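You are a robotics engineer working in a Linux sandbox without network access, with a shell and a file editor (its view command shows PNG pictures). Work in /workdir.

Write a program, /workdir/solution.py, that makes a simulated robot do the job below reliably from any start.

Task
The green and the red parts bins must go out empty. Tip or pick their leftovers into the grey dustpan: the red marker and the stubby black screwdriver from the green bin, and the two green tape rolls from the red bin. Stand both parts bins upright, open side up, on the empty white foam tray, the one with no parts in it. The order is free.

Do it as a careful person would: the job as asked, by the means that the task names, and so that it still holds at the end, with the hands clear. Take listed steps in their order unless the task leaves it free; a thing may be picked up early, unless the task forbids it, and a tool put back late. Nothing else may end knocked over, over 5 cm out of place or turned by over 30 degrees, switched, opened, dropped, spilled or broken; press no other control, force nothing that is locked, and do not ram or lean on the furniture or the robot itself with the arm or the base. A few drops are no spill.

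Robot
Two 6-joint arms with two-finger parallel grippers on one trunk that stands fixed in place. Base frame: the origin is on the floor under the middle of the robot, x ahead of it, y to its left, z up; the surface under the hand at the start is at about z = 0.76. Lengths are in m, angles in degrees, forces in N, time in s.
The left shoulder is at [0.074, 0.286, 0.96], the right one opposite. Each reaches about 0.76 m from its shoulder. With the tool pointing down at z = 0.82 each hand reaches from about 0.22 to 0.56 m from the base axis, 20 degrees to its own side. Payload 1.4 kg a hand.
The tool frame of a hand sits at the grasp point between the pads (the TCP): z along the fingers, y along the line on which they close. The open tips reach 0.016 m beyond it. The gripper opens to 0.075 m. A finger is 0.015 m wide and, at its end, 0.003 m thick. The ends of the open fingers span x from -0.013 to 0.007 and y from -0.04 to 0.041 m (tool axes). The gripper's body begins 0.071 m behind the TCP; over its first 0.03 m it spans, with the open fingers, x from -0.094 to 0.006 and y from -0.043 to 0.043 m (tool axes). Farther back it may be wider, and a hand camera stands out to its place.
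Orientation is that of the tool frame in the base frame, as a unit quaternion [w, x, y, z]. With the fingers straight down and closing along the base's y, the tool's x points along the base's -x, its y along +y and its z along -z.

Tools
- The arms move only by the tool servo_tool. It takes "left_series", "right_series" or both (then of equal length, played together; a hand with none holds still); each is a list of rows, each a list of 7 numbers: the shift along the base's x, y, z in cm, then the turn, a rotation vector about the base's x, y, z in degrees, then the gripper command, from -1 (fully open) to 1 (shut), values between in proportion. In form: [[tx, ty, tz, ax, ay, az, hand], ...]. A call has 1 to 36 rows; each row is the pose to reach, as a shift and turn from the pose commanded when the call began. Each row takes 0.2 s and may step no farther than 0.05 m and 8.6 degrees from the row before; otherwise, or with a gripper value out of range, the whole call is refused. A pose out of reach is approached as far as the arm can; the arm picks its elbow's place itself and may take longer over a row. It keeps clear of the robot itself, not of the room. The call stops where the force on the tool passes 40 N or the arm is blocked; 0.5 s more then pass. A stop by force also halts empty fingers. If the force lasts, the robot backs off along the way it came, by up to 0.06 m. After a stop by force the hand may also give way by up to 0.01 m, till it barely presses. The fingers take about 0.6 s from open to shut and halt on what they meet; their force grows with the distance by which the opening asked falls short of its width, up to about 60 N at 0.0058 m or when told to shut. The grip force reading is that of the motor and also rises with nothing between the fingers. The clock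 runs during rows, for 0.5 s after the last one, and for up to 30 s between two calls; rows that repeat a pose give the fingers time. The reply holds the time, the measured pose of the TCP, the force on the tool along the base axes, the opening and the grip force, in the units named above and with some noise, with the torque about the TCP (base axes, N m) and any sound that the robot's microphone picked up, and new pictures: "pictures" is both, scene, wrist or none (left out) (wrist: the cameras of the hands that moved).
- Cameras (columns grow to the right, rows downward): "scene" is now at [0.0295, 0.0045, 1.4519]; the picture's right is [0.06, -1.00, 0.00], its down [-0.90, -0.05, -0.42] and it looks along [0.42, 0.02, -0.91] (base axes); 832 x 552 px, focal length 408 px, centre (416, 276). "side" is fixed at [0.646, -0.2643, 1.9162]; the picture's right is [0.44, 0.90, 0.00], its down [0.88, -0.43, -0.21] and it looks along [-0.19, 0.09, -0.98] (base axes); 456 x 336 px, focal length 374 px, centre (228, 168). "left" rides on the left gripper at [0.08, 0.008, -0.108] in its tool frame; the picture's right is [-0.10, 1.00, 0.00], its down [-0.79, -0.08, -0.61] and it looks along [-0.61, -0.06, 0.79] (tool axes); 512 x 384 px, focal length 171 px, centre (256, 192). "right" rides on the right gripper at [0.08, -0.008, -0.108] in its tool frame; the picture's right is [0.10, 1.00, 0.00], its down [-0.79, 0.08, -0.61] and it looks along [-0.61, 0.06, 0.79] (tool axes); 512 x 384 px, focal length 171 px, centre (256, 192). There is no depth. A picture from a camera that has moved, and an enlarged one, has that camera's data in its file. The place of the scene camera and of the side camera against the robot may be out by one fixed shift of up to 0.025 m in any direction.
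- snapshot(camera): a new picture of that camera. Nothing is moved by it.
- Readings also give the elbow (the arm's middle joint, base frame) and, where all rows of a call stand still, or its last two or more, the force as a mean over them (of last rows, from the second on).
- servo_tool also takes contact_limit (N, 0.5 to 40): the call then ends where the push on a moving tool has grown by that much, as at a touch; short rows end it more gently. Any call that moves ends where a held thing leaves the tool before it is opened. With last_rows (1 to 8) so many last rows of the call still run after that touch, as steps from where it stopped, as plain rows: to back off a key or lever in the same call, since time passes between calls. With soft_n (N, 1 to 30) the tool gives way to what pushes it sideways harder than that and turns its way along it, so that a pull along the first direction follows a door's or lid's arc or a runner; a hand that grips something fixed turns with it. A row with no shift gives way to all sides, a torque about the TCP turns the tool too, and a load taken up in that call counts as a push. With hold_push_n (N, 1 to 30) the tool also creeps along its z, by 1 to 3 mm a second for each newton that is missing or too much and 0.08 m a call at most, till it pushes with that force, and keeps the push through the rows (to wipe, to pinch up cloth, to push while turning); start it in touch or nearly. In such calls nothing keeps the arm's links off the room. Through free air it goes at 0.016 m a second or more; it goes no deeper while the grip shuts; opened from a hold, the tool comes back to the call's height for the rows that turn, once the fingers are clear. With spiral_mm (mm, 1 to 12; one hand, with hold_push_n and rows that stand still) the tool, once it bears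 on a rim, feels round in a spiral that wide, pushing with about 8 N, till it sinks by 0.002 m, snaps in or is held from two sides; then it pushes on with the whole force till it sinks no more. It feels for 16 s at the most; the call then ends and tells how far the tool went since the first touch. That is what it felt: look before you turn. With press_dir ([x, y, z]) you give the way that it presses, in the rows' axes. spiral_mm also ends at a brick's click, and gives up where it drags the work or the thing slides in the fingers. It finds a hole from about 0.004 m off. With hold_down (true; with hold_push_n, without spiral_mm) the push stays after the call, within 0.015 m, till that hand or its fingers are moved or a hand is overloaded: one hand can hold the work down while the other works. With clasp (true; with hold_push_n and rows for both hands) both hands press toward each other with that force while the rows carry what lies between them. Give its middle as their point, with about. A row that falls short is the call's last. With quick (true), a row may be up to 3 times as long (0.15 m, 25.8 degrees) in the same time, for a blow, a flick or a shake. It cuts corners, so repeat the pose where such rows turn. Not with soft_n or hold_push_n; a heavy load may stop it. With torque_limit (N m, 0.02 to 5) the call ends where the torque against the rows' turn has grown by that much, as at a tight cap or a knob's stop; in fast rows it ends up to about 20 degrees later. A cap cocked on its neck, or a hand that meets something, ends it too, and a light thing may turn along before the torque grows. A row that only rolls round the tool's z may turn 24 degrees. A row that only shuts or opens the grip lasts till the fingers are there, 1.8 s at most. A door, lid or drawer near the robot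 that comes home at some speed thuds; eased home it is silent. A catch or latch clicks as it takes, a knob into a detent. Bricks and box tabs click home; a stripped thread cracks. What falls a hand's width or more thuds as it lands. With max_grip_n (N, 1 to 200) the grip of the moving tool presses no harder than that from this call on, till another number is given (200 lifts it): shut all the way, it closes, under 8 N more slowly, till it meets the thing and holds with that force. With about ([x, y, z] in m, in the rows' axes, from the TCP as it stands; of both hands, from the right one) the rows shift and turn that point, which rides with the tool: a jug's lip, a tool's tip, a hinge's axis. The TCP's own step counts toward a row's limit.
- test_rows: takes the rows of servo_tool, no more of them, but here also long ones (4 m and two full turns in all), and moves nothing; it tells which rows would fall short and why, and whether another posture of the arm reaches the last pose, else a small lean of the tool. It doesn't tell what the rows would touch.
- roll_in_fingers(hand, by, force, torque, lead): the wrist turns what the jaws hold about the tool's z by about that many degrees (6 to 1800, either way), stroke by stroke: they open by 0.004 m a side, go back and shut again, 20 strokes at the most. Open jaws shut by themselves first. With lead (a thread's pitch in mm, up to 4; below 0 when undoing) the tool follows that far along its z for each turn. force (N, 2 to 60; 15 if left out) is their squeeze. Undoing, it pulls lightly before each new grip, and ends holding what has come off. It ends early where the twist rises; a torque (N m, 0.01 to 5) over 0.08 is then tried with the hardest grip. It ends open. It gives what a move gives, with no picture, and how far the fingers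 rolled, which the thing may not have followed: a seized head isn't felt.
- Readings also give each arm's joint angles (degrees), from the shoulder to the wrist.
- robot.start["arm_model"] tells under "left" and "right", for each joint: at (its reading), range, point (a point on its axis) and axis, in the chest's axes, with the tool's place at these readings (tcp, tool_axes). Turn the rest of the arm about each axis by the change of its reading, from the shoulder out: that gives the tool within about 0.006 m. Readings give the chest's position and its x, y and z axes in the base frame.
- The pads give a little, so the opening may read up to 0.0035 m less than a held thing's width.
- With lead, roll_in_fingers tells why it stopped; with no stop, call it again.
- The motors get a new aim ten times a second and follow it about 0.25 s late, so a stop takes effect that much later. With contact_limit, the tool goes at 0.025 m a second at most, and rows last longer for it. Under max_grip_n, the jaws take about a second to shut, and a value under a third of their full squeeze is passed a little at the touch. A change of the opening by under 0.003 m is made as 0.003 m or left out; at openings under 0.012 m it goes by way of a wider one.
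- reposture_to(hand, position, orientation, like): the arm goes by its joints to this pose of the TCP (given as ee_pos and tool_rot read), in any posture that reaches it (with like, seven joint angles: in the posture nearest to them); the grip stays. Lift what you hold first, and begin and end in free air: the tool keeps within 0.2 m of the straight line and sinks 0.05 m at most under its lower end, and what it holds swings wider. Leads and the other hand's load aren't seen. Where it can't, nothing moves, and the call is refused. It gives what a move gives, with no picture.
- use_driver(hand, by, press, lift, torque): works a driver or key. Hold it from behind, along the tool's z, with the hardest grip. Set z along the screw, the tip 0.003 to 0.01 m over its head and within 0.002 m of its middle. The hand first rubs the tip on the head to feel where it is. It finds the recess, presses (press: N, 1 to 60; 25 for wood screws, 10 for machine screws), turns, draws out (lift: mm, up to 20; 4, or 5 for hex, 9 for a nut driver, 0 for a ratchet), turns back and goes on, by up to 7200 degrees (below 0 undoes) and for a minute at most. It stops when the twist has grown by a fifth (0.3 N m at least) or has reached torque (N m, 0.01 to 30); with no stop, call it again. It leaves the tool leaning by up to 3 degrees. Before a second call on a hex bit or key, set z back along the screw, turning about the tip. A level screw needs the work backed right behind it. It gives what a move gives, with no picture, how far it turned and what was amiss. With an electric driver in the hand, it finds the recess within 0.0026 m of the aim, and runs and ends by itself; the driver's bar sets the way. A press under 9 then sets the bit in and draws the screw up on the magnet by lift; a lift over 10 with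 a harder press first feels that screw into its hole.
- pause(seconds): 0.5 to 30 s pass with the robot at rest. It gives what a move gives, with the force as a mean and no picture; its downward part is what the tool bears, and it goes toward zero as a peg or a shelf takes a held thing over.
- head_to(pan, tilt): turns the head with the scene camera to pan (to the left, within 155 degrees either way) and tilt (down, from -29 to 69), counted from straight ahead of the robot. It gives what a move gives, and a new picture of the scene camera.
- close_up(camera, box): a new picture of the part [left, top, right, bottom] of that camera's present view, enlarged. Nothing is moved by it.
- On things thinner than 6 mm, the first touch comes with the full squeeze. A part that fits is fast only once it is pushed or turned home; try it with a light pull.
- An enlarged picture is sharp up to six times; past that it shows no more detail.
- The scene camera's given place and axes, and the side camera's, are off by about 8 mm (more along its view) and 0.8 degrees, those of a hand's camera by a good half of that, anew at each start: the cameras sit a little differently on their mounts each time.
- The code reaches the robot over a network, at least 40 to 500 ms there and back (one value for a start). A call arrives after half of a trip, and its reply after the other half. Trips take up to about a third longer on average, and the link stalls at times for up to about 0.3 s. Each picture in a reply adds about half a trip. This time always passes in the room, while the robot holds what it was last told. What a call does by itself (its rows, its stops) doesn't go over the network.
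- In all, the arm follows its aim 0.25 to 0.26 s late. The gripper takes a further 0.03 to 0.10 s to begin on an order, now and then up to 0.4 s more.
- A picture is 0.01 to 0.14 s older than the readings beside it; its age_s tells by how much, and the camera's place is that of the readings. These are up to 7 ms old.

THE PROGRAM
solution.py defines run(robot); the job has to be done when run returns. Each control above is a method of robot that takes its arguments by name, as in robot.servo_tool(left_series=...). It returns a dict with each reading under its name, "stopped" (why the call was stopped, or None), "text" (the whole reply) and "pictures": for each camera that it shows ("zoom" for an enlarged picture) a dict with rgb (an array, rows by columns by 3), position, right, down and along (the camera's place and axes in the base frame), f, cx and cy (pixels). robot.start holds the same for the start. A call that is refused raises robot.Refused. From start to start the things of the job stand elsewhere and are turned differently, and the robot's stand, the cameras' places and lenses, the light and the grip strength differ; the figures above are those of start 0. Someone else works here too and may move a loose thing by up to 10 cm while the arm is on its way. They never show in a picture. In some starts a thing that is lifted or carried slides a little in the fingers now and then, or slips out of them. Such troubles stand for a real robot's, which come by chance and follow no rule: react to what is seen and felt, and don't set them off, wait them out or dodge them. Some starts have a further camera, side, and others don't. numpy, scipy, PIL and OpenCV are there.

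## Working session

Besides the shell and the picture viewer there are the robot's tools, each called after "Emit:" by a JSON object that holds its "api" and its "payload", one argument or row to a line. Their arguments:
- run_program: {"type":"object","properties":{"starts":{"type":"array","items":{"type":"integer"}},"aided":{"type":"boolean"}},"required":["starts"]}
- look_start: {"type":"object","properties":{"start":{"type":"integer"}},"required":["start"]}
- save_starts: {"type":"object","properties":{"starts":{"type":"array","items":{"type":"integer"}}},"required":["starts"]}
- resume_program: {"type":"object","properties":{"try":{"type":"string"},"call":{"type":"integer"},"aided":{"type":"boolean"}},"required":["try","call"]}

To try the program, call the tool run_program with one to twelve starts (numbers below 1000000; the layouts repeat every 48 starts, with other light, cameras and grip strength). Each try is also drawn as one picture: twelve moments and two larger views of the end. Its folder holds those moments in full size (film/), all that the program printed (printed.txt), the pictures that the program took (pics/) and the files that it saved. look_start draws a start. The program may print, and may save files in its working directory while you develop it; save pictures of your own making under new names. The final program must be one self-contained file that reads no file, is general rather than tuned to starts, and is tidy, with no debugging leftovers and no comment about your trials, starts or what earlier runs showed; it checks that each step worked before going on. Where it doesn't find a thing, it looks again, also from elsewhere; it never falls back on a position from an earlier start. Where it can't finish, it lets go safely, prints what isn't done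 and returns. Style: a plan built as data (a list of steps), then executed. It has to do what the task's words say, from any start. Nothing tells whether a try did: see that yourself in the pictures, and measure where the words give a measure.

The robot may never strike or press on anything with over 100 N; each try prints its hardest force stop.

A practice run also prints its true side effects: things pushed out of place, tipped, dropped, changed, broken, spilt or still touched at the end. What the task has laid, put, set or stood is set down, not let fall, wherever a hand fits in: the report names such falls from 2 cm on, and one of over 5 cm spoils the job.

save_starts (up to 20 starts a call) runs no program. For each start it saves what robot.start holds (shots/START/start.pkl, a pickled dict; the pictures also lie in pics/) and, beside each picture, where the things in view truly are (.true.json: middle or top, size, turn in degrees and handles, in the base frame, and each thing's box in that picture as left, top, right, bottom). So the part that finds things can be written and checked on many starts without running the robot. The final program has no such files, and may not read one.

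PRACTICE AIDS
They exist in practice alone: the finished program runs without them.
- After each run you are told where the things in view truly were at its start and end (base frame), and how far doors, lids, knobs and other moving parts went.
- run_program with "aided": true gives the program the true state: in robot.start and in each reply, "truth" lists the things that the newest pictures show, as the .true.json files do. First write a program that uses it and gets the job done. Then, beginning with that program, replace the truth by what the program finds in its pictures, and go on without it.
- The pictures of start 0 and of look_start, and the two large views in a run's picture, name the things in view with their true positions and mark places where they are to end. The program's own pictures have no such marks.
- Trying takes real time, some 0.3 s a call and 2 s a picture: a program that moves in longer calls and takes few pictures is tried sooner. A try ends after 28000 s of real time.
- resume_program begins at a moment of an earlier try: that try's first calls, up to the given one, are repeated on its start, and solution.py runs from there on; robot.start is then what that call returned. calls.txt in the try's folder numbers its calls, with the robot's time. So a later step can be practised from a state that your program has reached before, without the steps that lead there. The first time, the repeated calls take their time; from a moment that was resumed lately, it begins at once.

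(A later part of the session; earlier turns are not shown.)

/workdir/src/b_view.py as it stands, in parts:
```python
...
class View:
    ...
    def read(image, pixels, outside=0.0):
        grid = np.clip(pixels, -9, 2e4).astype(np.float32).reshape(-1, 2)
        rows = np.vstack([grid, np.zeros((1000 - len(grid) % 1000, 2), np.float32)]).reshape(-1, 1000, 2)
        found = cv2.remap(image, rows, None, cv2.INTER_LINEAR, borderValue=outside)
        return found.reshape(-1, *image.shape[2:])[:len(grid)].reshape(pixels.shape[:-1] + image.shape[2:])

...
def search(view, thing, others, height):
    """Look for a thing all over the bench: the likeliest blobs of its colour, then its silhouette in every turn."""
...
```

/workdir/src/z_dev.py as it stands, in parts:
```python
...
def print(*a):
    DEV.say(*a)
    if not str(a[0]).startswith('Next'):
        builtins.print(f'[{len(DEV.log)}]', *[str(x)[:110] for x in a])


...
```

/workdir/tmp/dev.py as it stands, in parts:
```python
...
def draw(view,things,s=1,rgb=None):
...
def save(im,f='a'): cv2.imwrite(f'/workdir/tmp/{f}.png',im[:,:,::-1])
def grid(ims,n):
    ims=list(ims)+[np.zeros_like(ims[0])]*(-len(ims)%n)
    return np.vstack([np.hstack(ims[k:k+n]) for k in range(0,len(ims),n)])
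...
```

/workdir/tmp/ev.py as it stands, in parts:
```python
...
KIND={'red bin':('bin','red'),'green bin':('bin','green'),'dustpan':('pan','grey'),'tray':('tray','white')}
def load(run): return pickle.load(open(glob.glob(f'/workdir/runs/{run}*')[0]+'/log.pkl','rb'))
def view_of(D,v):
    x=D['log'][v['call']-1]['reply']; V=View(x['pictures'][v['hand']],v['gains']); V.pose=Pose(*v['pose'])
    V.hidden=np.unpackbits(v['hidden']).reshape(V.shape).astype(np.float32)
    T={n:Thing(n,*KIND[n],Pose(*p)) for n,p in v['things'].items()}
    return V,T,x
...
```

Emit:
{"api": "run_program", "payload": {
  "starts": [0,1,5,6,8,11],
  "aided": true
}}

```text
start 0: the program ran to its end; ended at 379 s after 179 calls; force stops 0; side effects: none; picture: runs/010_start0/film.png
truly, at the start (base frame, m): stubby screwdriver middle [0.43, -0.153, 0.78], turned 90.0 degrees; dustpan middle [0.382, 0.262, 0.792], turned 0.0 degrees; marker pen middle [0.345, -0.153, 0.773], turned -180.0 degrees; insulating tape middle [0.35, 0.017, 0.773], turned -88.0 degrees; insulating tape middle [0.45, 0.021, 0.773], turned -88.0 degrees; green parts bin middle [0.365, -0.153, 0.822], turned 90.0 degrees; side base tray top [0.46, -0.47, 0.78], turned -90.0 degrees; red reject bin middle [0.4, 0.019, 0.822], turned -88.0 degrees; side base tray middle [0.46, -0.47, 0.774], turned -90.0 degrees
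truly, at the end (base frame, m): stubby screwdriver middle [0.43, 0.185, 0.78], turned -11.0 degrees; dustpan middle [0.382, 0.262, 0.792], turned 0.0 degrees; marker pen middle [0.426, 0.248, 0.773], turned -179.0 degrees; insulating tape middle [0.473, 0.318, 0.774], turned -88.0 degrees; insulating tape middle [0.404, 0.312, 0.773], turned -91.0 degrees; green parts bin middle [0.457, -0.385, 0.842], turned 90.0 degrees; side base tray top [0.46, -0.47, 0.779], turned -90.0 degrees; red reject bin middle [0.431, -0.558, 0.842], turned -88.0 degrees; side base tray middle [0.46, -0.47, 0.774], turned -90.0 degrees; tester's power switch middle [0.63, 0.55, 0.81], turned to -12.0 degrees (shut -12.0, open 12.0); green test button middle [0.63, 0.59, 0.812], slid to -0.0 (shut 0.0, open 0.003); power supply plug middle [0.68, 0.402, 0.805], turned -90.0 degrees; speaker tester middle [0.65, 0.61, 0.79], turned -90.0 degrees
truly, parts that move: tester's power switch turns from -12 (shut) to 12 (open) degrees: -12 at the start, -12 to -12 on the way, -12 at the end; green test button slides from 0 (shut) to 3 (open) mm: -0 at the start, -0 to -0 on the way, -0 at the end; bench scale tare button slides from 0 (shut) to 2 (open) mm: -0 at the start, -0 to -0 on the way, -0 at the end; screwdriver trigger turns from 0 (shut) to 5 (open) degrees: -0 at the start, -0 to -0 on the way, -0 at the end; screwdriver bit turns from 0 (shut) to 360 (open) degrees: -0 at the start, -0 to -0 on the way, -0 at the end
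[179] All done.
[179] END pics 48 cpu 19

start 1: the program ran to its end; ended at 419 s after 208 calls; force stops 0; side effects: none; picture: runs/010_start1/film.png
truly, at the start (base frame, m): stubby screwdriver middle [0.543, -0.1, 0.78], turned 91.0 degrees; dustpan middle [0.482, 0.312, 0.792], turned 0.0 degrees; marker pen middle [0.458, -0.102, 0.773], turned -179.0 degrees; insulating tape middle [0.46, 0.07, 0.773], turned -90.0 degrees; insulating tape middle [0.56, 0.07, 0.773], turned -90.0 degrees; green parts bin middle [0.478, -0.101, 0.822], turned 91.0 degrees; side base tray top [0.56, -0.42, 0.78], turned -90.0 degrees; red reject bin middle [0.51, 0.07, 0.822], turned -90.0 degrees; side base tray middle [0.56, -0.42, 0.774], turned -90.0 degrees
truly, at the end (base frame, m): stubby screwdriver middle [0.534, 0.243, 0.78], turned -1.0 degrees; dustpan middle [0.483, 0.312, 0.792], turned 0.0 degrees; marker pen middle [0.528, 0.296, 0.773], turned -180.0 degrees; insulating tape middle [0.499, 0.364, 0.773], turned -95.0 degrees; insulating tape middle [0.567, 0.361, 0.774], turned -94.0 degrees; green parts bin middle [0.536, -0.317, 0.842], turned 89.0 degrees; side base tray top [0.56, -0.42, 0.779], turned -90.0 degrees; red reject bin middle [0.526, -0.505, 0.842], turned -90.0 degrees; side base tray middle [0.56, -0.42, 0.774], turned -90.0 degrees
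truly, parts that move: tester's power switch turns from -12 (shut) to 12 (open) degrees: -12 at the start, -12 to -12 on the way, -12 at the end; green test button slides from 0 (shut) to 3 (open) mm: -0 at the start, -0 to -0 on the way, -0 at the end; bench scale tare button slides from 0 (shut) to 2 (open) mm: -0 at the start, -0 to -0 on the way, -0 at the end; screwdriver bit turns from 0 (shut) to 360 (open) degrees: -0 at the start, -0 to -0 on the way, -0 at the end; screwdriver trigger turns from 0 (shut) to 5 (open) degrees: -0 at the start, -0 to -0 on the way, -0 at the end
[208] All done.
[208] END pics 56 cpu 23

start 5: the program ran to its end; ended at 435 s after 218 calls; force stops 0; side effects: none; picture: runs/010_start5/film.png
truly, at the start (base frame, m): stubby screwdriver middle [0.505, -0.158, 0.78], turned 82.0 degrees; dustpan middle [0.432, 0.262, 0.792], turned 0.0 degrees; marker pen middle [0.421, -0.146, 0.773], turned 172.0 degrees; insulating tape middle [0.466, 0.043, 0.773], turned -94.0 degrees; insulating tape middle [0.566, 0.036, 0.773], turned -94.0 degrees; green parts bin middle [0.441, -0.149, 0.822], turned 82.0 degrees; side base tray top [0.51, -0.47, 0.78], turned -90.0 degrees; red reject bin middle [0.516, 0.04, 0.822], turned -94.0 degrees; side base tray middle [0.51, -0.47, 0.774], turned -90.0 degrees
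truly, at the end (base frame, m): stubby screwdriver middle [0.483, 0.19, 0.78], turned 11.0 degrees; dustpan middle [0.432, 0.262, 0.792], turned 0.0 degrees; marker pen middle [0.476, 0.245, 0.773], turned -164.0 degrees; insulating tape middle [0.449, 0.312, 0.773], turned -81.0 degrees; insulating tape middle [0.511, 0.324, 0.774], turned -92.0 degrees; green parts bin middle [0.503, -0.371, 0.842], turned 91.0 degrees; side base tray top [0.51, -0.47, 0.779], turned -90.0 degrees; red reject bin middle [0.469, -0.555, 0.842], turned -89.0 degrees; side base tray middle [0.51, -0.47, 0.774], turned -90.0 degrees; tester's power switch middle [0.68, 0.55, 0.81], turned to -12.0 degrees (shut -12.0, open 12.0); green test button middle [0.68, 0.59, 0.812], slid to -0.0 (shut 0.0, open 0.003)
truly, parts that move: tester's power switch turns from -12 (shut) to 12 (open) degrees: -12 at the start, -12 to -12 on the way, -12 at the end; green test button slides from 0 (shut) to 3 (open) mm: -0 at the start, -0 to -0 on the way, -0 at the end; screwdriver trigger turns from 0 (shut) to 5 (open) degrees: -0 at the start, -0 to -0 on the way, -0 at the end; screwdriver bit turns from 0 (shut) to 360 (open) degrees: -0 at the start, -0 to -0 on the way, -0 at the end
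[218] All done.
[218] END pics 61 cpu 22

start 6: the program ran to its end; ended at 498 s after 226 calls; force stops 0; side effects: none; picture: runs/010_start6/film.png
truly, at the start (base frame, m): stubby screwdriver middle [0.445, -0.07, 0.78], turned -90.0 degrees; dustpan middle [0.483, 0.362, 0.792], turned 0.0 degrees; marker pen middle [0.53, -0.07, 0.773], turned 0.0 degrees; insulating tape middle [0.467, 0.103, 0.773], turned -81.0 degrees; insulating tape middle [0.565, 0.118, 0.773], turned -81.0 degrees; green parts bin middle [0.51, -0.07, 0.822], turned -90.0 degrees; side base tray top [0.56, -0.37, 0.78], turned -90.0 degrees; red reject bin middle [0.516, 0.111, 0.822], turned -81.0 degrees; side base tray middle [0.56, -0.37, 0.774], turned -90.0 degrees
truly, at the end (base frame, m): stubby screwdriver middle [0.543, 0.287, 0.78], turned 28.0 degrees; dustpan middle [0.483, 0.362, 0.792], turned 0.0 degrees; marker pen middle [0.535, 0.334, 0.773], turned 31.0 degrees; insulating tape middle [0.504, 0.415, 0.773], turned -89.0 degrees; insulating tape middle [0.569, 0.415, 0.774], turned -103.0 degrees; green parts bin middle [0.532, -0.284, 0.842], turned -90.0 degrees; side base tray top [0.56, -0.37, 0.779], turned -90.0 degrees; red reject bin middle [0.554, -0.46, 0.842], turned -91.0 degrees
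truly, parts that move: tester's power switch turns from -12 (shut) to 12 (open) degrees: -12 at the start, -12 to -12 on the way, -12 at the end; green test button slides from 0 (shut) to 3 (open) mm: -0 at the start, -0 to -0 on the way, -0 at the end; bench scale tare button slides from 0 (shut) to 2 (open) mm: -0 at the start, -0 to -0 on the way, -0 at the end; screwdriver bit turns from 0 (shut) to 360 (open) degrees: -0 at the start, -0 to -0 on the way, -0 at the end; screwdriver trigger turns from 0 (shut) to 5 (open) degrees: -0 at the start, -0 to -0 on the way, -0 at the end
[39] Trouble: the fingers missed the tape
[226] All done.
[226] END pics 58 cpu 22

start 8: the program ran to its end; ended at 418 s after 208 calls; force stops 0; side effects: none; picture: runs/010_start8/film.png
truly, at the start (base frame, m): stubby screwdriver middle [0.445, -0.17, 0.78], turned -90.0 degrees; dustpan middle [0.482, 0.262, 0.792], turned 0.0 degrees; marker pen middle [0.53, -0.17, 0.773], turned 0.0 degrees; insulating tape middle [0.514, 0.032, 0.773], turned -91.0 degrees; insulating tape middle [0.614, 0.03, 0.773], turned -91.0 degrees; green parts bin middle [0.51, -0.17, 0.822], turned -90.0 degrees; side base tray top [0.56, -0.47, 0.78], turned -90.0 degrees; red reject bin middle [0.564, 0.031, 0.822], turned -91.0 degrees; side base tray middle [0.56, -0.47, 0.774], turned -90.0 degrees
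truly, at the end (base frame, m): stubby screwdriver middle [0.517, 0.182, 0.78], turned -11.0 degrees; dustpan middle [0.483, 0.262, 0.792], turned 0.0 degrees; marker pen middle [0.526, 0.204, 0.772], turned -6.0 degrees; insulating tape middle [0.506, 0.306, 0.773], turned -89.0 degrees; insulating tape middle [0.559, 0.249, 0.774], turned -134.0 degrees; green parts bin middle [0.566, -0.386, 0.842], turned -90.0 degrees; side base tray top [0.56, -0.47, 0.779], turned -90.0 degrees; red reject bin middle [0.525, -0.552, 0.842], turned -90.0 degrees; side base tray middle [0.56, -0.47, 0.774], turned -90.0 degrees
truly, parts that move: tester's power switch turns from -12 (shut) to 12 (open) degrees: -12 at the start, -12 to -12 on the way, -12 at the end; green test button slides from 0 (shut) to 3 (open) mm: -0 at the start, -0 to -0 on the way, -0 at the end; bench scale tare button slides from 0 (shut) to 2 (open) mm: -0 at the start, -0 to -0 on the way, -0 at the end; screwdriver bit turns from 0 (shut) to 360 (open) degrees: -0 at the start, -0 to -0 on the way, -0 at the end; screwdriver trigger turns from 0 (shut) to 5 (open) degrees: -0 at the start, -0 to -0 on the way, -0 at the end
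[208] All done.
[208] END pics 54 cpu 22

start 11: the program ran to its end; ended at 371 s after 180 calls; force stops 0; side effects: none; picture: runs/010_start11/film.png
truly, at the start (base frame, m): stubby screwdriver middle [0.345, -0.12, 0.78], turned -90.0 degrees; dustpan middle [0.382, 0.312, 0.792], turned 0.0 degrees; marker pen middle [0.43, -0.12, 0.773], turned 0.0 degrees; insulating tape middle [0.369, 0.089, 0.773], turned -104.0 degrees; insulating tape middle [0.466, 0.065, 0.773], turned -104.0 degrees; green parts bin middle [0.41, -0.12, 0.822], turned -90.0 degrees; side base tray top [0.46, -0.42, 0.78], turned -90.0 degrees; red reject bin middle [0.417, 0.077, 0.822], turned -104.0 degrees; side base tray middle [0.46, -0.42, 0.774], turned -90.0 degrees
truly, at the end (base frame, m): stubby screwdriver middle [0.431, 0.24, 0.78], turned 2.0 degrees; dustpan middle [0.383, 0.312, 0.792], turned 0.0 degrees; marker pen middle [0.428, 0.294, 0.773], turned 0.0 degrees; insulating tape middle [0.472, 0.366, 0.774], turned -89.0 degrees; insulating tape middle [0.403, 0.363, 0.773], turned -95.0 degrees; green parts bin middle [0.44, -0.337, 0.842], turned -90.0 degrees; side base tray top [0.46, -0.42, 0.779], turned -90.0 degrees; red reject bin middle [0.45, -0.504, 0.842], turned -89.0 degrees; side base tray middle [0.46, -0.42, 0.774], turned -90.0 degrees; tester's power switch middle [0.63, 0.6, 0.81], turned to -12.0 degrees (shut -12.0, open 12.0); green test button middle [0.63, 0.64, 0.812], slid to -0.0 (shut 0.0, open 0.003); power supply plug middle [0.68, 0.452, 0.805], turned -90.0 degrees; speaker tester middle [0.65, 0.66, 0.79], turned -90.0 degrees
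truly, parts that move: tester's power switch turns from -12 (shut) to 12 (open) degrees: -12 at the start, -12 to -12 on the way, -12 at the end; green test button slides from 0 (shut) to 3 (open) mm: -0 at the start, -0 to -0 on the way, -0 at the end; screwdriver bit turns from 0 (shut) to 360 (open) degrees: -0 at the start, -0 to -0 on the way, -0 at the end; screwdriver trigger turns from 0 (shut) to 5 (open) degrees: -0 at the start, -0 to -0 on the way, -0 at the end
[180] All done.
[180] END pics 51 cpu 19
```

```bash
cd /workdir; sed -n 14,42p runs/010_start6/dev.txt | cut -c1-190; for s in 0 1 5 6 8 11; do echo == $s; grep -E "close|drop|width|pick|carry|!!" runs/010_start$s/dev.txt | sed 's/np.float32//g; s/array//g' | cut -c1-100 | tr '\n' ';' | tr -s ' '; echo; done
```

```text
  [11] look red 0.93/243 gre 0.91/55 dus 1.00/17 d [ 1.  -2.3 -0.4] [ 0.8 -0.2  0.9]
   close [(np.float32(0.93), array([-0.5, -0.9,  0.1]))] True
   settle [-0.     -0.0008 -0.0002] 0.2
   lower None [0.0009 0.0009 0.0032] [-1.2, -0.2, 1.1]
   width 0.0612
   drop tape 1.1 [0.02  0.05  0.003] 180.0
  [20] look red 0.99/85 gre 1.00/10 dus 0.87/180 d [-1.6 -7.8  0.1] [-1.4 -0.2 -0.1]
  [22] look red 0.98/45 dus 0.87/228 d [ 0.2 -1.7  1.8] [ 0.1  0.3 -0.1]
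   settle [-0.0001 -0.0004  0.0007] 0.2
   lower None [0.0024 0.0015 0.0015] [-3.6, -1.0, 2.9]
  [28] survey tra 0.96/110 red 1.00/89 gre 0.89/97 dus 0.91/138 | tra 0.562,-0.368,-0 red 0.517,0.111,-171 gre 0.512,-0.066,179 dus 0.482,0.359,-0 edge 0.372
  [29]   dus/ta 0.023,0.053,0 s0.95 | red/ta -0.050,0.000,0 s0.97 | gre/ma -0.020,0.001,-180 s0.98 | gre/sc 0.067,0.007,83 s0.74 |
Next: the second tape roll into the dustpan
  [31] look red 1.00/107 gre 0.93/41 dus 0.97/34 d [ 2.6  6.4 -3.8] [ 1.   0.4 -0.2]
  [31]   red/ta -0.053,-0.000,0 s0.98 |
   pick tape 1.0 0.075
   settle [-0.0003 -0.0003  0.0005] 0.4
   lower None [-0.0008  0.0005  0.001 ] [0.3, -0.4, 2.7]
  [35] look red 1.00/60 d [ 0.2 -1.3  1.8] [ 0.5 -1.   0.1]
   close [] False
   settle [ 0.     -0.0015 -0.0005] 0.4
   lower None [-0.0004  0.0002  0.0026] [-1.3, -0.1, 2.9]
   width 0.0
Trouble: the fingers missed the tape
  [42] survey tra 0.96/110 red 0.99/89 gre 0.89/96 dus 0.92/138 | tra 0.562,-0.368,-0 red 0.517,0.110,-171 gre 0.512,-0.066,179 dus 0.482,0.359,-0 edge 0.372
  [43]   dus/ta 0.023,0.053,0 s0.95 | red/ta 0.001,0.009,0 s0.98 | gre/ma -0.021,0.001,-180 s0.97 | gre/sc 0.067,0.006,83 s0.74 |
Next: the second tape roll into the dustpan
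  [45] look tra 1.00/5 red 0.82/99 gre 1.00/45 dus 0.93/96 d [ 1.   0.7 -0.2] [-0.7  0.7  0.2]
  [45]   red/ta -0.001,0.010,0 s0.98 |
== 0
 pick tape 1.1 0.075; close [((0.85), ([-1.6, -3. , 1. ]))] False; width 0.0613; drop tape 1.3 [0.02 0.05 0.003] 180.0; pick tape 0.9 0.075; close [((0.96), ([-0.5, -0.3, 0.1]))] True; width 0.0613; drop tape 3.8 [0.09 0.055 0.003] 180.0; carry red bin 1.8 right [ 0.04 -0.073 0.105] 0.03 [-0.028 -0.09 0.02 ] 180.0; width 0.0028; carry green bin 0.1 right [ 0. -0.073 0.105] 0.03 [ 0.11 -0.01 0. ] -21.508383465418063; width 0.0028; pick marker 0.6 0.046; close [((0.84), ([-8.7, 0.5, 0. ]))] False; width 0.0193; drop marker 1.3 [ 0.05 -0.015 0.003] 180.0; pick screwdriver 1.9 0.06; pick screwdriver 1.4 0.06; pick screwdriver 1.7 0.05; close [] False; width 0.0347; drop screwdriver 0.3 [ 0.06 -0.07 0.003] 0.0; carry green bin 0.7 right [0. 0.073 0.105] 0.03 [-0. 0.086 0.02 ] 4.578702733267142e-16; width 0.0028;
== 1
 pick tape 1.0 0.075; close [((0.96), ([-0.7, -0.3, 0.2]))] True; width 0.0613; drop tape 1.1 [0.02 0.05 0.003] 180.0; pick tape 1.1 0.075; pick tape 1.1 0.075; close [((0.86), ([-1.7, -0.1, 1. ]))] False; width 0.0612; drop tape 2.8 [0.085 0.045 0.003] 180.0; carry red bin 0.1 left [ 0. -0.073 0.105] 0.03 [0.11 0.08 0. ] -178.548360312283; width 0.0028; carry red bin 2.0 right [0.02 0.073 0.105] 0.018 [-0.028 -0.09 0.02 ] 180.0; width 0.0028; carry green bin 0.1 right [ 0. -0.073 0.105] 0.03 [0.095 0.08 0. ] -5.166429489263819; width 0.0028; pick marker 0.6 0.046; pick marker 0.6 0.046; close [((0.82), ([-10.4, -1.1, -0. ]))] False; width 0.0194; drop marker 1.3 [ 0.05 -0.015 0.003] 180.0; pick screwdriver 1.5 0.05; pick screwdriver 1.3 0.05; close [] False; width 0.0337; drop screwdriver 0.2 [ 0.06 -0.07 0.003] 0.0; carry green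 bin 1.1 right [ 0. -0.073 0.105] 0.03 [-0.014 0.094 0.02 ] -1.0452545053479723e; width 0.0028;
== 5
 carry red bin 0.1 left [ 0. -0.073 0.105] 0.03 [0.155 0.03 0. ] 176.6143101721056; width 0.0028; pick tape 0.9 0.075; close [((0.98), ([-0.9, -0.5, 0.2]))] True; width 0.0612; drop tape 1.0 [0.02 0.05 0.003] 180.0; pick tape 1.0 0.075; close [((0.86), ([-1.2, -1.7, 0.7]))] False; width 0.0612; drop tape 2.2 [0.085 0.06 0.003] 180.0; carry red bin 2.1 right [0. 0.073 0.105] 0.018 [-0.028 -0.09 0.02 ] 180.0; width 0.0028; carry green bin 0.1 right [ 0. -0.073 0.105] 0.03 [0.11 0.03 0. ] -1.1178596087370085; width 0.0028; carry green bin 0.1 left [0. 0.073 0.105] 0.03 [0.095 0.03 0. ] -8.358274348245194; width 0.0028; pick marker 0.6 0.046; close [((0.81), ([-10. , -0.8, 0. ]))] False; width 0.0193; drop marker 1.3 [ 0.05 -0.015 0.003] -165.00000000000003; pick screwdriver 1.8 0.05; close [] False; width 0.0337; drop screwdriver 0.7 [ 0.06 -0.07 0.003] 15.000000000000002; carry green bin 0.9 right [ 0. -0.073 0.105] 0.03 [0. 0.094 0.02 ] 1.805964253075036e-15; width 0.0028;
== 6
 pick tape 0.9 0.075; close [((0.93), ([-0.5, -0.9, 0.1]))] True; width 0.0612; drop tape 1.1 [0.02 0.05 0.003] 180.0; pick tape 1.0 0.075; close [] False; width 0.0; pick tape 3.3 0.036; close [((0.94), ([-4.2, -1.3, 1.2]))] True; width 0.016; drop tape 3.8 [0.09 0.055 0.003] 180.0; carry red bin 0.1 left [ 0. -0.073 0.105] 0.03 [0.095 0.13 0. ] -178.35574399627436; width 0.0027; [84] !! ["left hand out of reach, approached as far as the arm can: row 1 (row 1: the arm can't ta; carry red bin 2.5 right [0.06 0.073 0.105] 0.03 [-0. -0.094 0.02 ] 180.0; width 0.0027; pick marker 1.0 0.046; close [] False; width 0.016; drop marker 2.6 [ 0.055 -0.025 0.003] 29.999999999999996; carry green bin 0.1 right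 [0. 0.073 0.105] 0.03 [0.11 0.04 0. ] -165.01039896083321; width 0.0027; pick screwdriver 2.2 0.06; pick screwdriver 1.7 0.06; close [] False; width 0.0343; drop screwdriver 3.1 [ 0.07 -0.07 0.003] 29.999999999999996; carry green bin 0.7 right [ 0.02 -0.073 0.105] 0.03 [-0.028 0.086 0.02 ] 180.0; width 0.0027;
== 8
 pick tape 0.9 0.075; pick tape 0.9 0.075; close [((0.77), ([-1.7, -0.3, 0.8]))] False; width 0.0613; drop tape 1.3 [0.02 0.045 0.003] 180.0; carry red bin 0.2 left [ 0. -0.073 0.105] 0.03 [0.125 0.03 0. ] -179.31808420597199; width 0.0029; pick tape 1.2 0.075; close [((0.86), ([-1.9, -1.7, 1.2]))] False; width 0.0605; drop tape 5.5 [ 0.075 -0.015 0.003] 135.0; carry red bin 2.2 right [0.06 0.073 0.105] 0.03 [-0.028 -0.09 0.02 ] 180.0; width 0.0027; carry green bin 0.1 right [0. 0.073 0.105] 0.03 [0.11 0.01 0. ] -171.8269235810622; width 0.0027; pick marker 0.2 0.046; close [((0.88), ([-3.3, -0.1, 1.3]))] True; width 0.016; drop marker 4.8 [ 0.05 -0.06 0.003] 0.0; pick screwdriver 1.3 0.05; pick screwdriver 1.3 0.05; close [] False; width 0.0336; drop screwdriver 33.6 [ 0.05 -0.065 0.003] 0.0; carry green bin 0.7 right [ 0. -0.073 0.105] 0.03 [-0. 0.09 0.02] 180.0; width 0.0027;
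== 11
 pick tape 1.0 0.075; pick tape 1.0 0.075; close [((0.86), ([-1.7, -1.1, 1. ]))] False; width 0.0612; drop tape 1.4 [0.02 0.05 0.003] 180.0; pick tape 1.0 0.075; close [((0.96), ([-0.2, -0.8, 0.1]))] True; width 0.0612; drop tape 3.7 [0.09 0.055 0.003] 180.0; carry red bin 1.4 right [0. 0.073 0.105] 0.03 [-0. -0.094 0.02 ] 180.0; width 0.0029; carry green bin 0.1 right [ 0. -0.073 0.105] 0.03 [ 0.11 -0.04 0. ] 179.07188531109037; width 0.0029; pick marker 0.1 0.046; pick marker 0.1 0.046; close [((0.79), ([-3.2, -1.5, 0.8]))] True; width 0.0161; drop marker 1.3 [ 0.05 -0.015 0.003] 0.0; pick screwdriver 1.0 0.05; pick screwdriver 1.3 0.05; close [] False; width 0.0336; drop screwdriver 0.2 [ 0.06 -0.07 0.003] 0.0; carry green bin 0.5 right [ 0. -0.073 0.105] 0.03 [0. 0.086 0.02 ] 180.0; width 0.0029;
```

```bash
cd /workdir/tmp; grep -n -B3 -A3 '!!' ../runs/010_start6/dev.txt | cut -c1-330; cat > cl.py <<'E'
from ev import *
import re
ims=[]
for a in sys.argv[1:]:
    run,what=a.split(':'); D=load(run); L=open(glob.glob(f'/workdir/runs/{run}')[0]+'/dev.txt').read().split('\n')
    if what.isdigit(): call=int(what)
    else:
        k=[i for i,l in enumerate(L) if l.startswith('   pick '+what)][-1]; k=[i for i in range(k,len(L)) if L[i].startswith('   close')][0]; call=int(re.search(r'\[(\d+)\]',L[k-1]).group(1))
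    v=[v for v in D['views'] if v['call']==call][0]; V,T,x=view_of(D,v); im=draw(V,list(T.values()))
    if v['hand'] in('zoom','scene'): im=cv2.resize(im,(512,340)); im=np.vstack([im,np.zeros((44,512,3),'uint8')])
    cv2.putText(im,f'{run} {call}',(5,376),0,.6,(255,255,255),2); ims.append(im)
save(grid(ims,3))
E
python3 cl.py 010_start6:31 010_start6:35 010_start0:screw 010_start1:screw 010_start6:screw 010_start11:screw
```

```text
68-   settle [ 0.0006  0.0003 -0.0014] 0.2
69-  [82] watch tra 0.97/191 red 0.75/122 gre 0.90/154 d [3.5 2.3 0. ] [-0.   0.  -0.1]
70-   lower None [0.0018 0.0031 0.0011] [1.5, 1.4, 0.8]
71:  [84] !! ["left hand out of reach, approached as far as the arm can: row 1 (row 1: the arm can't take that pose from this posture; short by 0.0 m and 4.0 degrees)"] None
72-  [87] survey tra 0.96/110 red 0.83/96 gre 0.93/102 dus 0.88/103 | tra 0.562,-0.368,-0 red 0.470,0.134,-178 gre 0.512,-0.067,180 dus 0.481,0.360,-0 edge 0.372
73-  [88]   dus/ta 0.023,0.052,0 s0.88 | dus/ta 0.088,0.053,0 s0.83 | gre/ma -0.021,0.000,180 s0.97 | gre/sc 0.067,0.007,82 s0.74 |
74-Next: the red bin onto the tray
```

View /workdir/tmp/a.png

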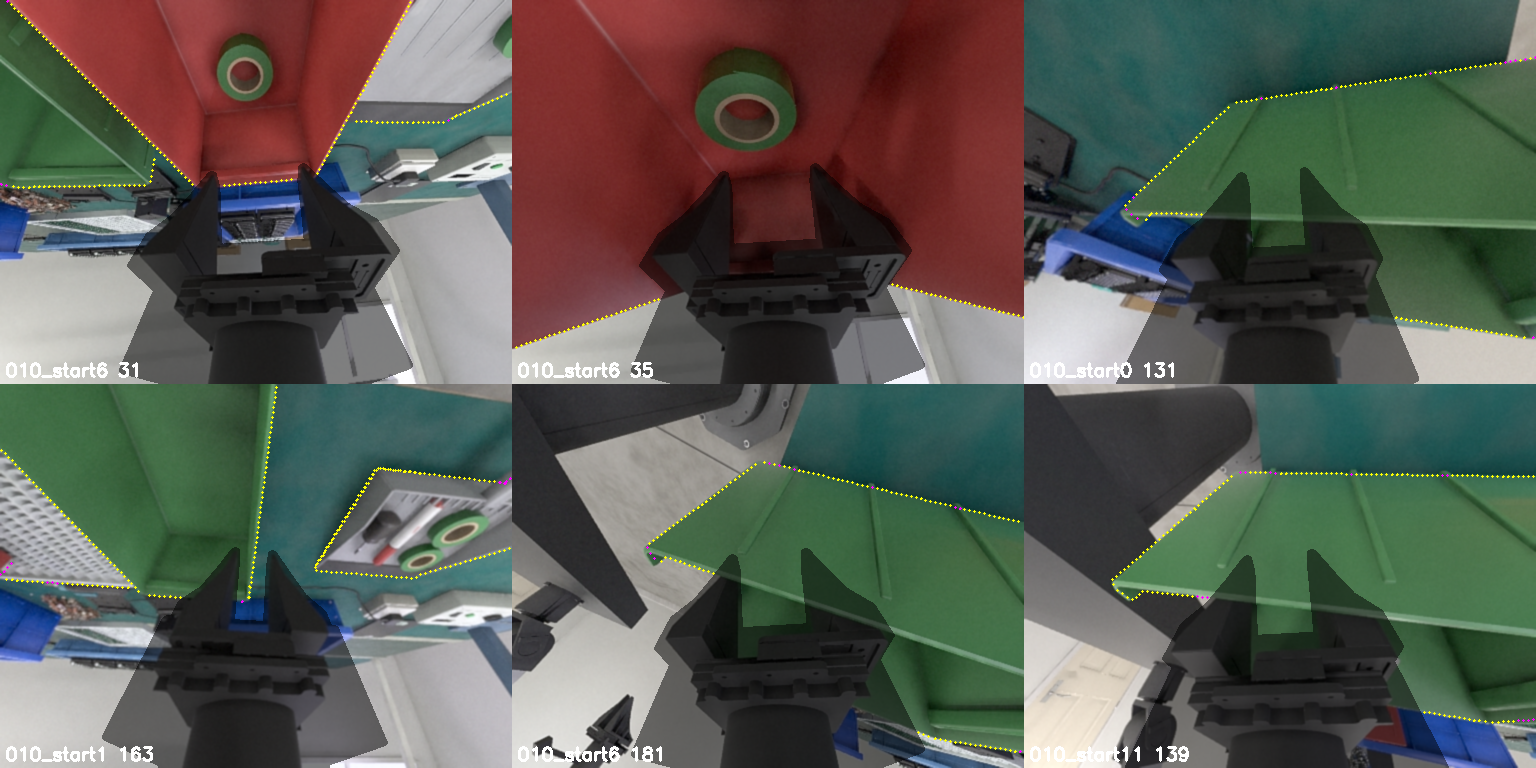

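```bash
cd /workdir/tmp; python3 - <<'E'
from ev import *
D=load('010_start6')
for k in range(74,87):
    c=D['log'][k-1]; r=c['reply']; s=c['kw'].get('left_series')
    print(k,c['name'],None if s is None else (len(s),np.round(s[-1],1)),r['left_joint angles'],r['left_ee_pos'],r['left_contact_force'],r['left_wrist_torque'])
m=D['start']['arm_model']['left']; print([ (j['range']) for j in (m['joints'] if isinstance(m,dict) and 'joints' in m else [])] or m)
E
```

```text
74 servo_tool (2, array([-0.3,  0.2,  0.1,  0.5, -0.5,  0.1,  0.2])) [15.1, 35.1, 0.0, 73.9, 53.3, 97.1, 24.3] [0.5032, 0.1836, 0.9108] [4.7, -2.1, 0.4] [-0.05, 0.08, 0.02]
75 servo_tool (10, array([-0.3, -0.2, -5.3,  0.1,  0.4, -0.1,  0.2])) [15.3, 35.8, 0.0, 82.5, 43.2, 97.3, 24.4] [0.502, 0.1823, 0.8691] [0.2, -0.4, 1.9] [-0.01, 0.09, -0.01]
76 servo_tool (2, array([ 0.2,  0.2, -0.4, -0.4,  0.3,  0.3,  0.2])) [15.1, 36.3, 0.0, 82.6, 42.5, 97.2, 24.4] [0.5034, 0.1833, 0.8652] [0.7, -0.3, 1.0] [0.01, 0.01, 0.02]
77 servo_tool (7, array([0., 0., 0., 0., 0., 0., 1.])) [15.1, 36.3, 0.0, 82.7, 42.3, 96.8, 24.5] [0.5038, 0.1817, 0.8654] [0.0, -0.1, 2.5] [-0.28, -0.45, -0.11]
78 servo_tool (4, array([-1.5,  0.9,  0.9, -0.2, -0.7, -3.1,  1. ])) [14.6, 32.4, 0.0, 88.6, 37.8, 95.5, 22.7] [0.4968, 0.1848, 0.869] [9.0, -3.8, 0.7] [0.05, 0.32, 0.25]Traceback (most recent call last):
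  File "<stdin>", line 5, in <module>
KeyError: 'left_joint angles'
```

```bash
cd /workdir/tmp; python3 - <<'E'
from ev import *
D=load('010_start6')
for k in range(79,87):
    c=D['log'][k-1]; r=c['reply']; s=c['kw'].get('left_series')
    if 'left_joint angles' in r: print(k,c['name'],None if s is None else (len(s),np.round(s[-1],1)),r['left_joint angles'],r['left_ee_pos'],r['left_contact_force'],r['left_wrist_torque'])
print(str(D['start']['arm_model']['left'])[:900]); print(D['log'][83]['reply']['text'][-500:])
E
sed -n 58,71p ../runs/010_start6/dev.txt | cut -c1-150
```

```text
80 servo_tool (6, array([-3.4,  1.7, -0.1,  1.6,  1.7, -6.8,  1. ])) [13.3, 26.7, 0.0, 97.8, 35.6, 93.6, 15.6] [0.465, 0.2027, 0.8659] [4.7, -2.6, -0.9] [-0.19, -0.05, 0.33]
81 servo_tool (2, array([-0.4, -0.1,  0.3,  0.8,  0.5, -1. ,  1. ])) [13.6, 26.4, 0.0, 98.0, 35.9, 93.7, 14.8] [0.4633, 0.2023, 0.8671] [4.1, -0.4, -2.1] [-0.28, -0.16, 0.31]
83 servo_tool (2, array([-0.3, -0.3, -0.8, -0.2, -0.3,  0.8,  1. ])) [13.6, 25.7, 0.0, 99.2, 35.0, 94.1, 15.4] [0.4611, 0.2029, 0.8666] [1.5, 1.4, 0.8] [-0.54, 0.27, 0.08]
84 servo_tool (3, array([0. , 0. , 0. , 0. , 0. , 0. , 0.6])) [13.5, 25.6, 0.0, 99.2, 34.9, 93.9, 15.5] [0.4615, 0.2029, 0.8669] [0.8, -0.4, -0.1] [-0.03, 0.04, -0.01]
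85 servo_tool (5, array([ 0.2, -0.1,  6.1, -0.1, -0.4,  0. ,  0.6])) [13.5, 20.0, 0.0, 95.3, 44.8, 93.9, 15.5] [0.4484, 0.2063, 0.9168] [2.3, 0.4, -1.5] [-0.05, -0.06, -0.04]
86 servo_tool (22, array([-13.3,  27.5,   9.4,  -1.2,   8.4,  32.1,   0.6])) [-34.9, 7.8, 0.0, 87.3, 72.6, 90.1, -0.8] [0.3162, 0.4803, 1.0153] [0.9, -0.1, 0.6] [-0.01, 0.03, -0.01]
{'at': [29.14, 12.85, 0.0, 82.2, 84.66, 90.22, 28.99], 'range': [[-148.0, 173.0], [-88.0, 118.0], [0.0, 0.0], [2.0, 175.0], [-88.0, 88.0], [2.0, 178.0], [-118.0, 118.0]], 'point': [[0.06, 0.3, -0.0409], [0.0775, 0.2902, 0.0], [0.0775, 0.2902, 0.0], [0.1287, 0.2616, 0.2574], [0.3465, 0.1402, 0.2956], [0.3813, 0.1208, 0.2218], [0.3471, 0.1401, 0.1863]], 'axis': [[0.0, 0.0, -1.0], [0.487, 0.8734, 0.0], [0.0, 0.0, 0.0], [0.487, 0.8734, 0.0], [0.487, 0.8734, 0.0], [0.8734, -0.487, 0.0051], [-0.0063, -0.0008, 1.0]], 'slides': [False, False, False, False, False, False, False], 'tcp': [0.3039, 0.1403, 0.055], 'tool_axes': [[-1.0, 0.0027, -0.0063], [0.0027, 1.0, 0.0009], [0.0063, 0.0008, -1.0]]}
ight_tool_rot: [0.093, 0.458, 0.883, -0.053]
right_contact_force: [-0.2, 0.5, -0.5]
right_mean force: [0.0, 0.23, -0.23]
right_wrist_torque: [-0.01, 0.01, -0.02]
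right_width: 0.0749
right_grasp_force: 0.0
right_joint angles: [-55.3, 7.3, 0.0, 88.5, 72.0, 90.3, -0.5]
right_elbow: [0.0899, -0.344, 1.2219]
left joints allow a turn about the tool's z of: [140.0, -100.0]
chest position: [0.0, -0.0002, 0.9599]
chest axes: [[1.0, 0.0, 0.0], [0.0, 1.0, 0.0], [0.0, 0.0, 1.0]]
head pan, tilt: [-0.1, 58.1]
Next: the red bin onto the tray
   carry red bin 0.1 left [ 0.    -0.073  0.105] 0.03 [0.095 0.13  0.   ] -178.35574399627436
  [70] look red 0.96/131 gre 1.00/32 dus 0.89/174 d [1.7 0.9 0.1] [1.6 0.1 0.7]
   settle [ 0.0003 -0.0007 -0.0014] 0.1
  [73] look red 0.91/133 gre 1.00/33 dus 0.87/163 d [ 0.6 -0.2  0.1] [-0.   0.5 -0.1]
   settle [ 0.0008  0.0006 -0.0013] 0.4
   lower None [-0.0004 -0.0007  0.005 ] [0.2, -0.4, 1.9]
   lower None [0.001  0.0003 0.0011] [0.7, -0.3, 1.0]
   width 0.0027
  [79] watch tra 0.98/202 red 0.84/120 gre 0.79/160 dus 1.00/9 d [2.4 0.7 0. ] [-0.   0.   1.3]
   settle [ 0.0006  0.0003 -0.0014] 0.2
  [82] watch tra 0.97/191 red 0.75/122 gre 0.90/154 d [3.5 2.3 0. ] [-0.   0.  -0.1]
   lower None [0.0018 0.0031 0.0011] [1.5, 1.4, 0.8]
  [84] !! ["left hand out of reach, approached as far as the arm can: row 1 (row 1: the arm can't take that pose from this posture; short by 0.0 m and
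```

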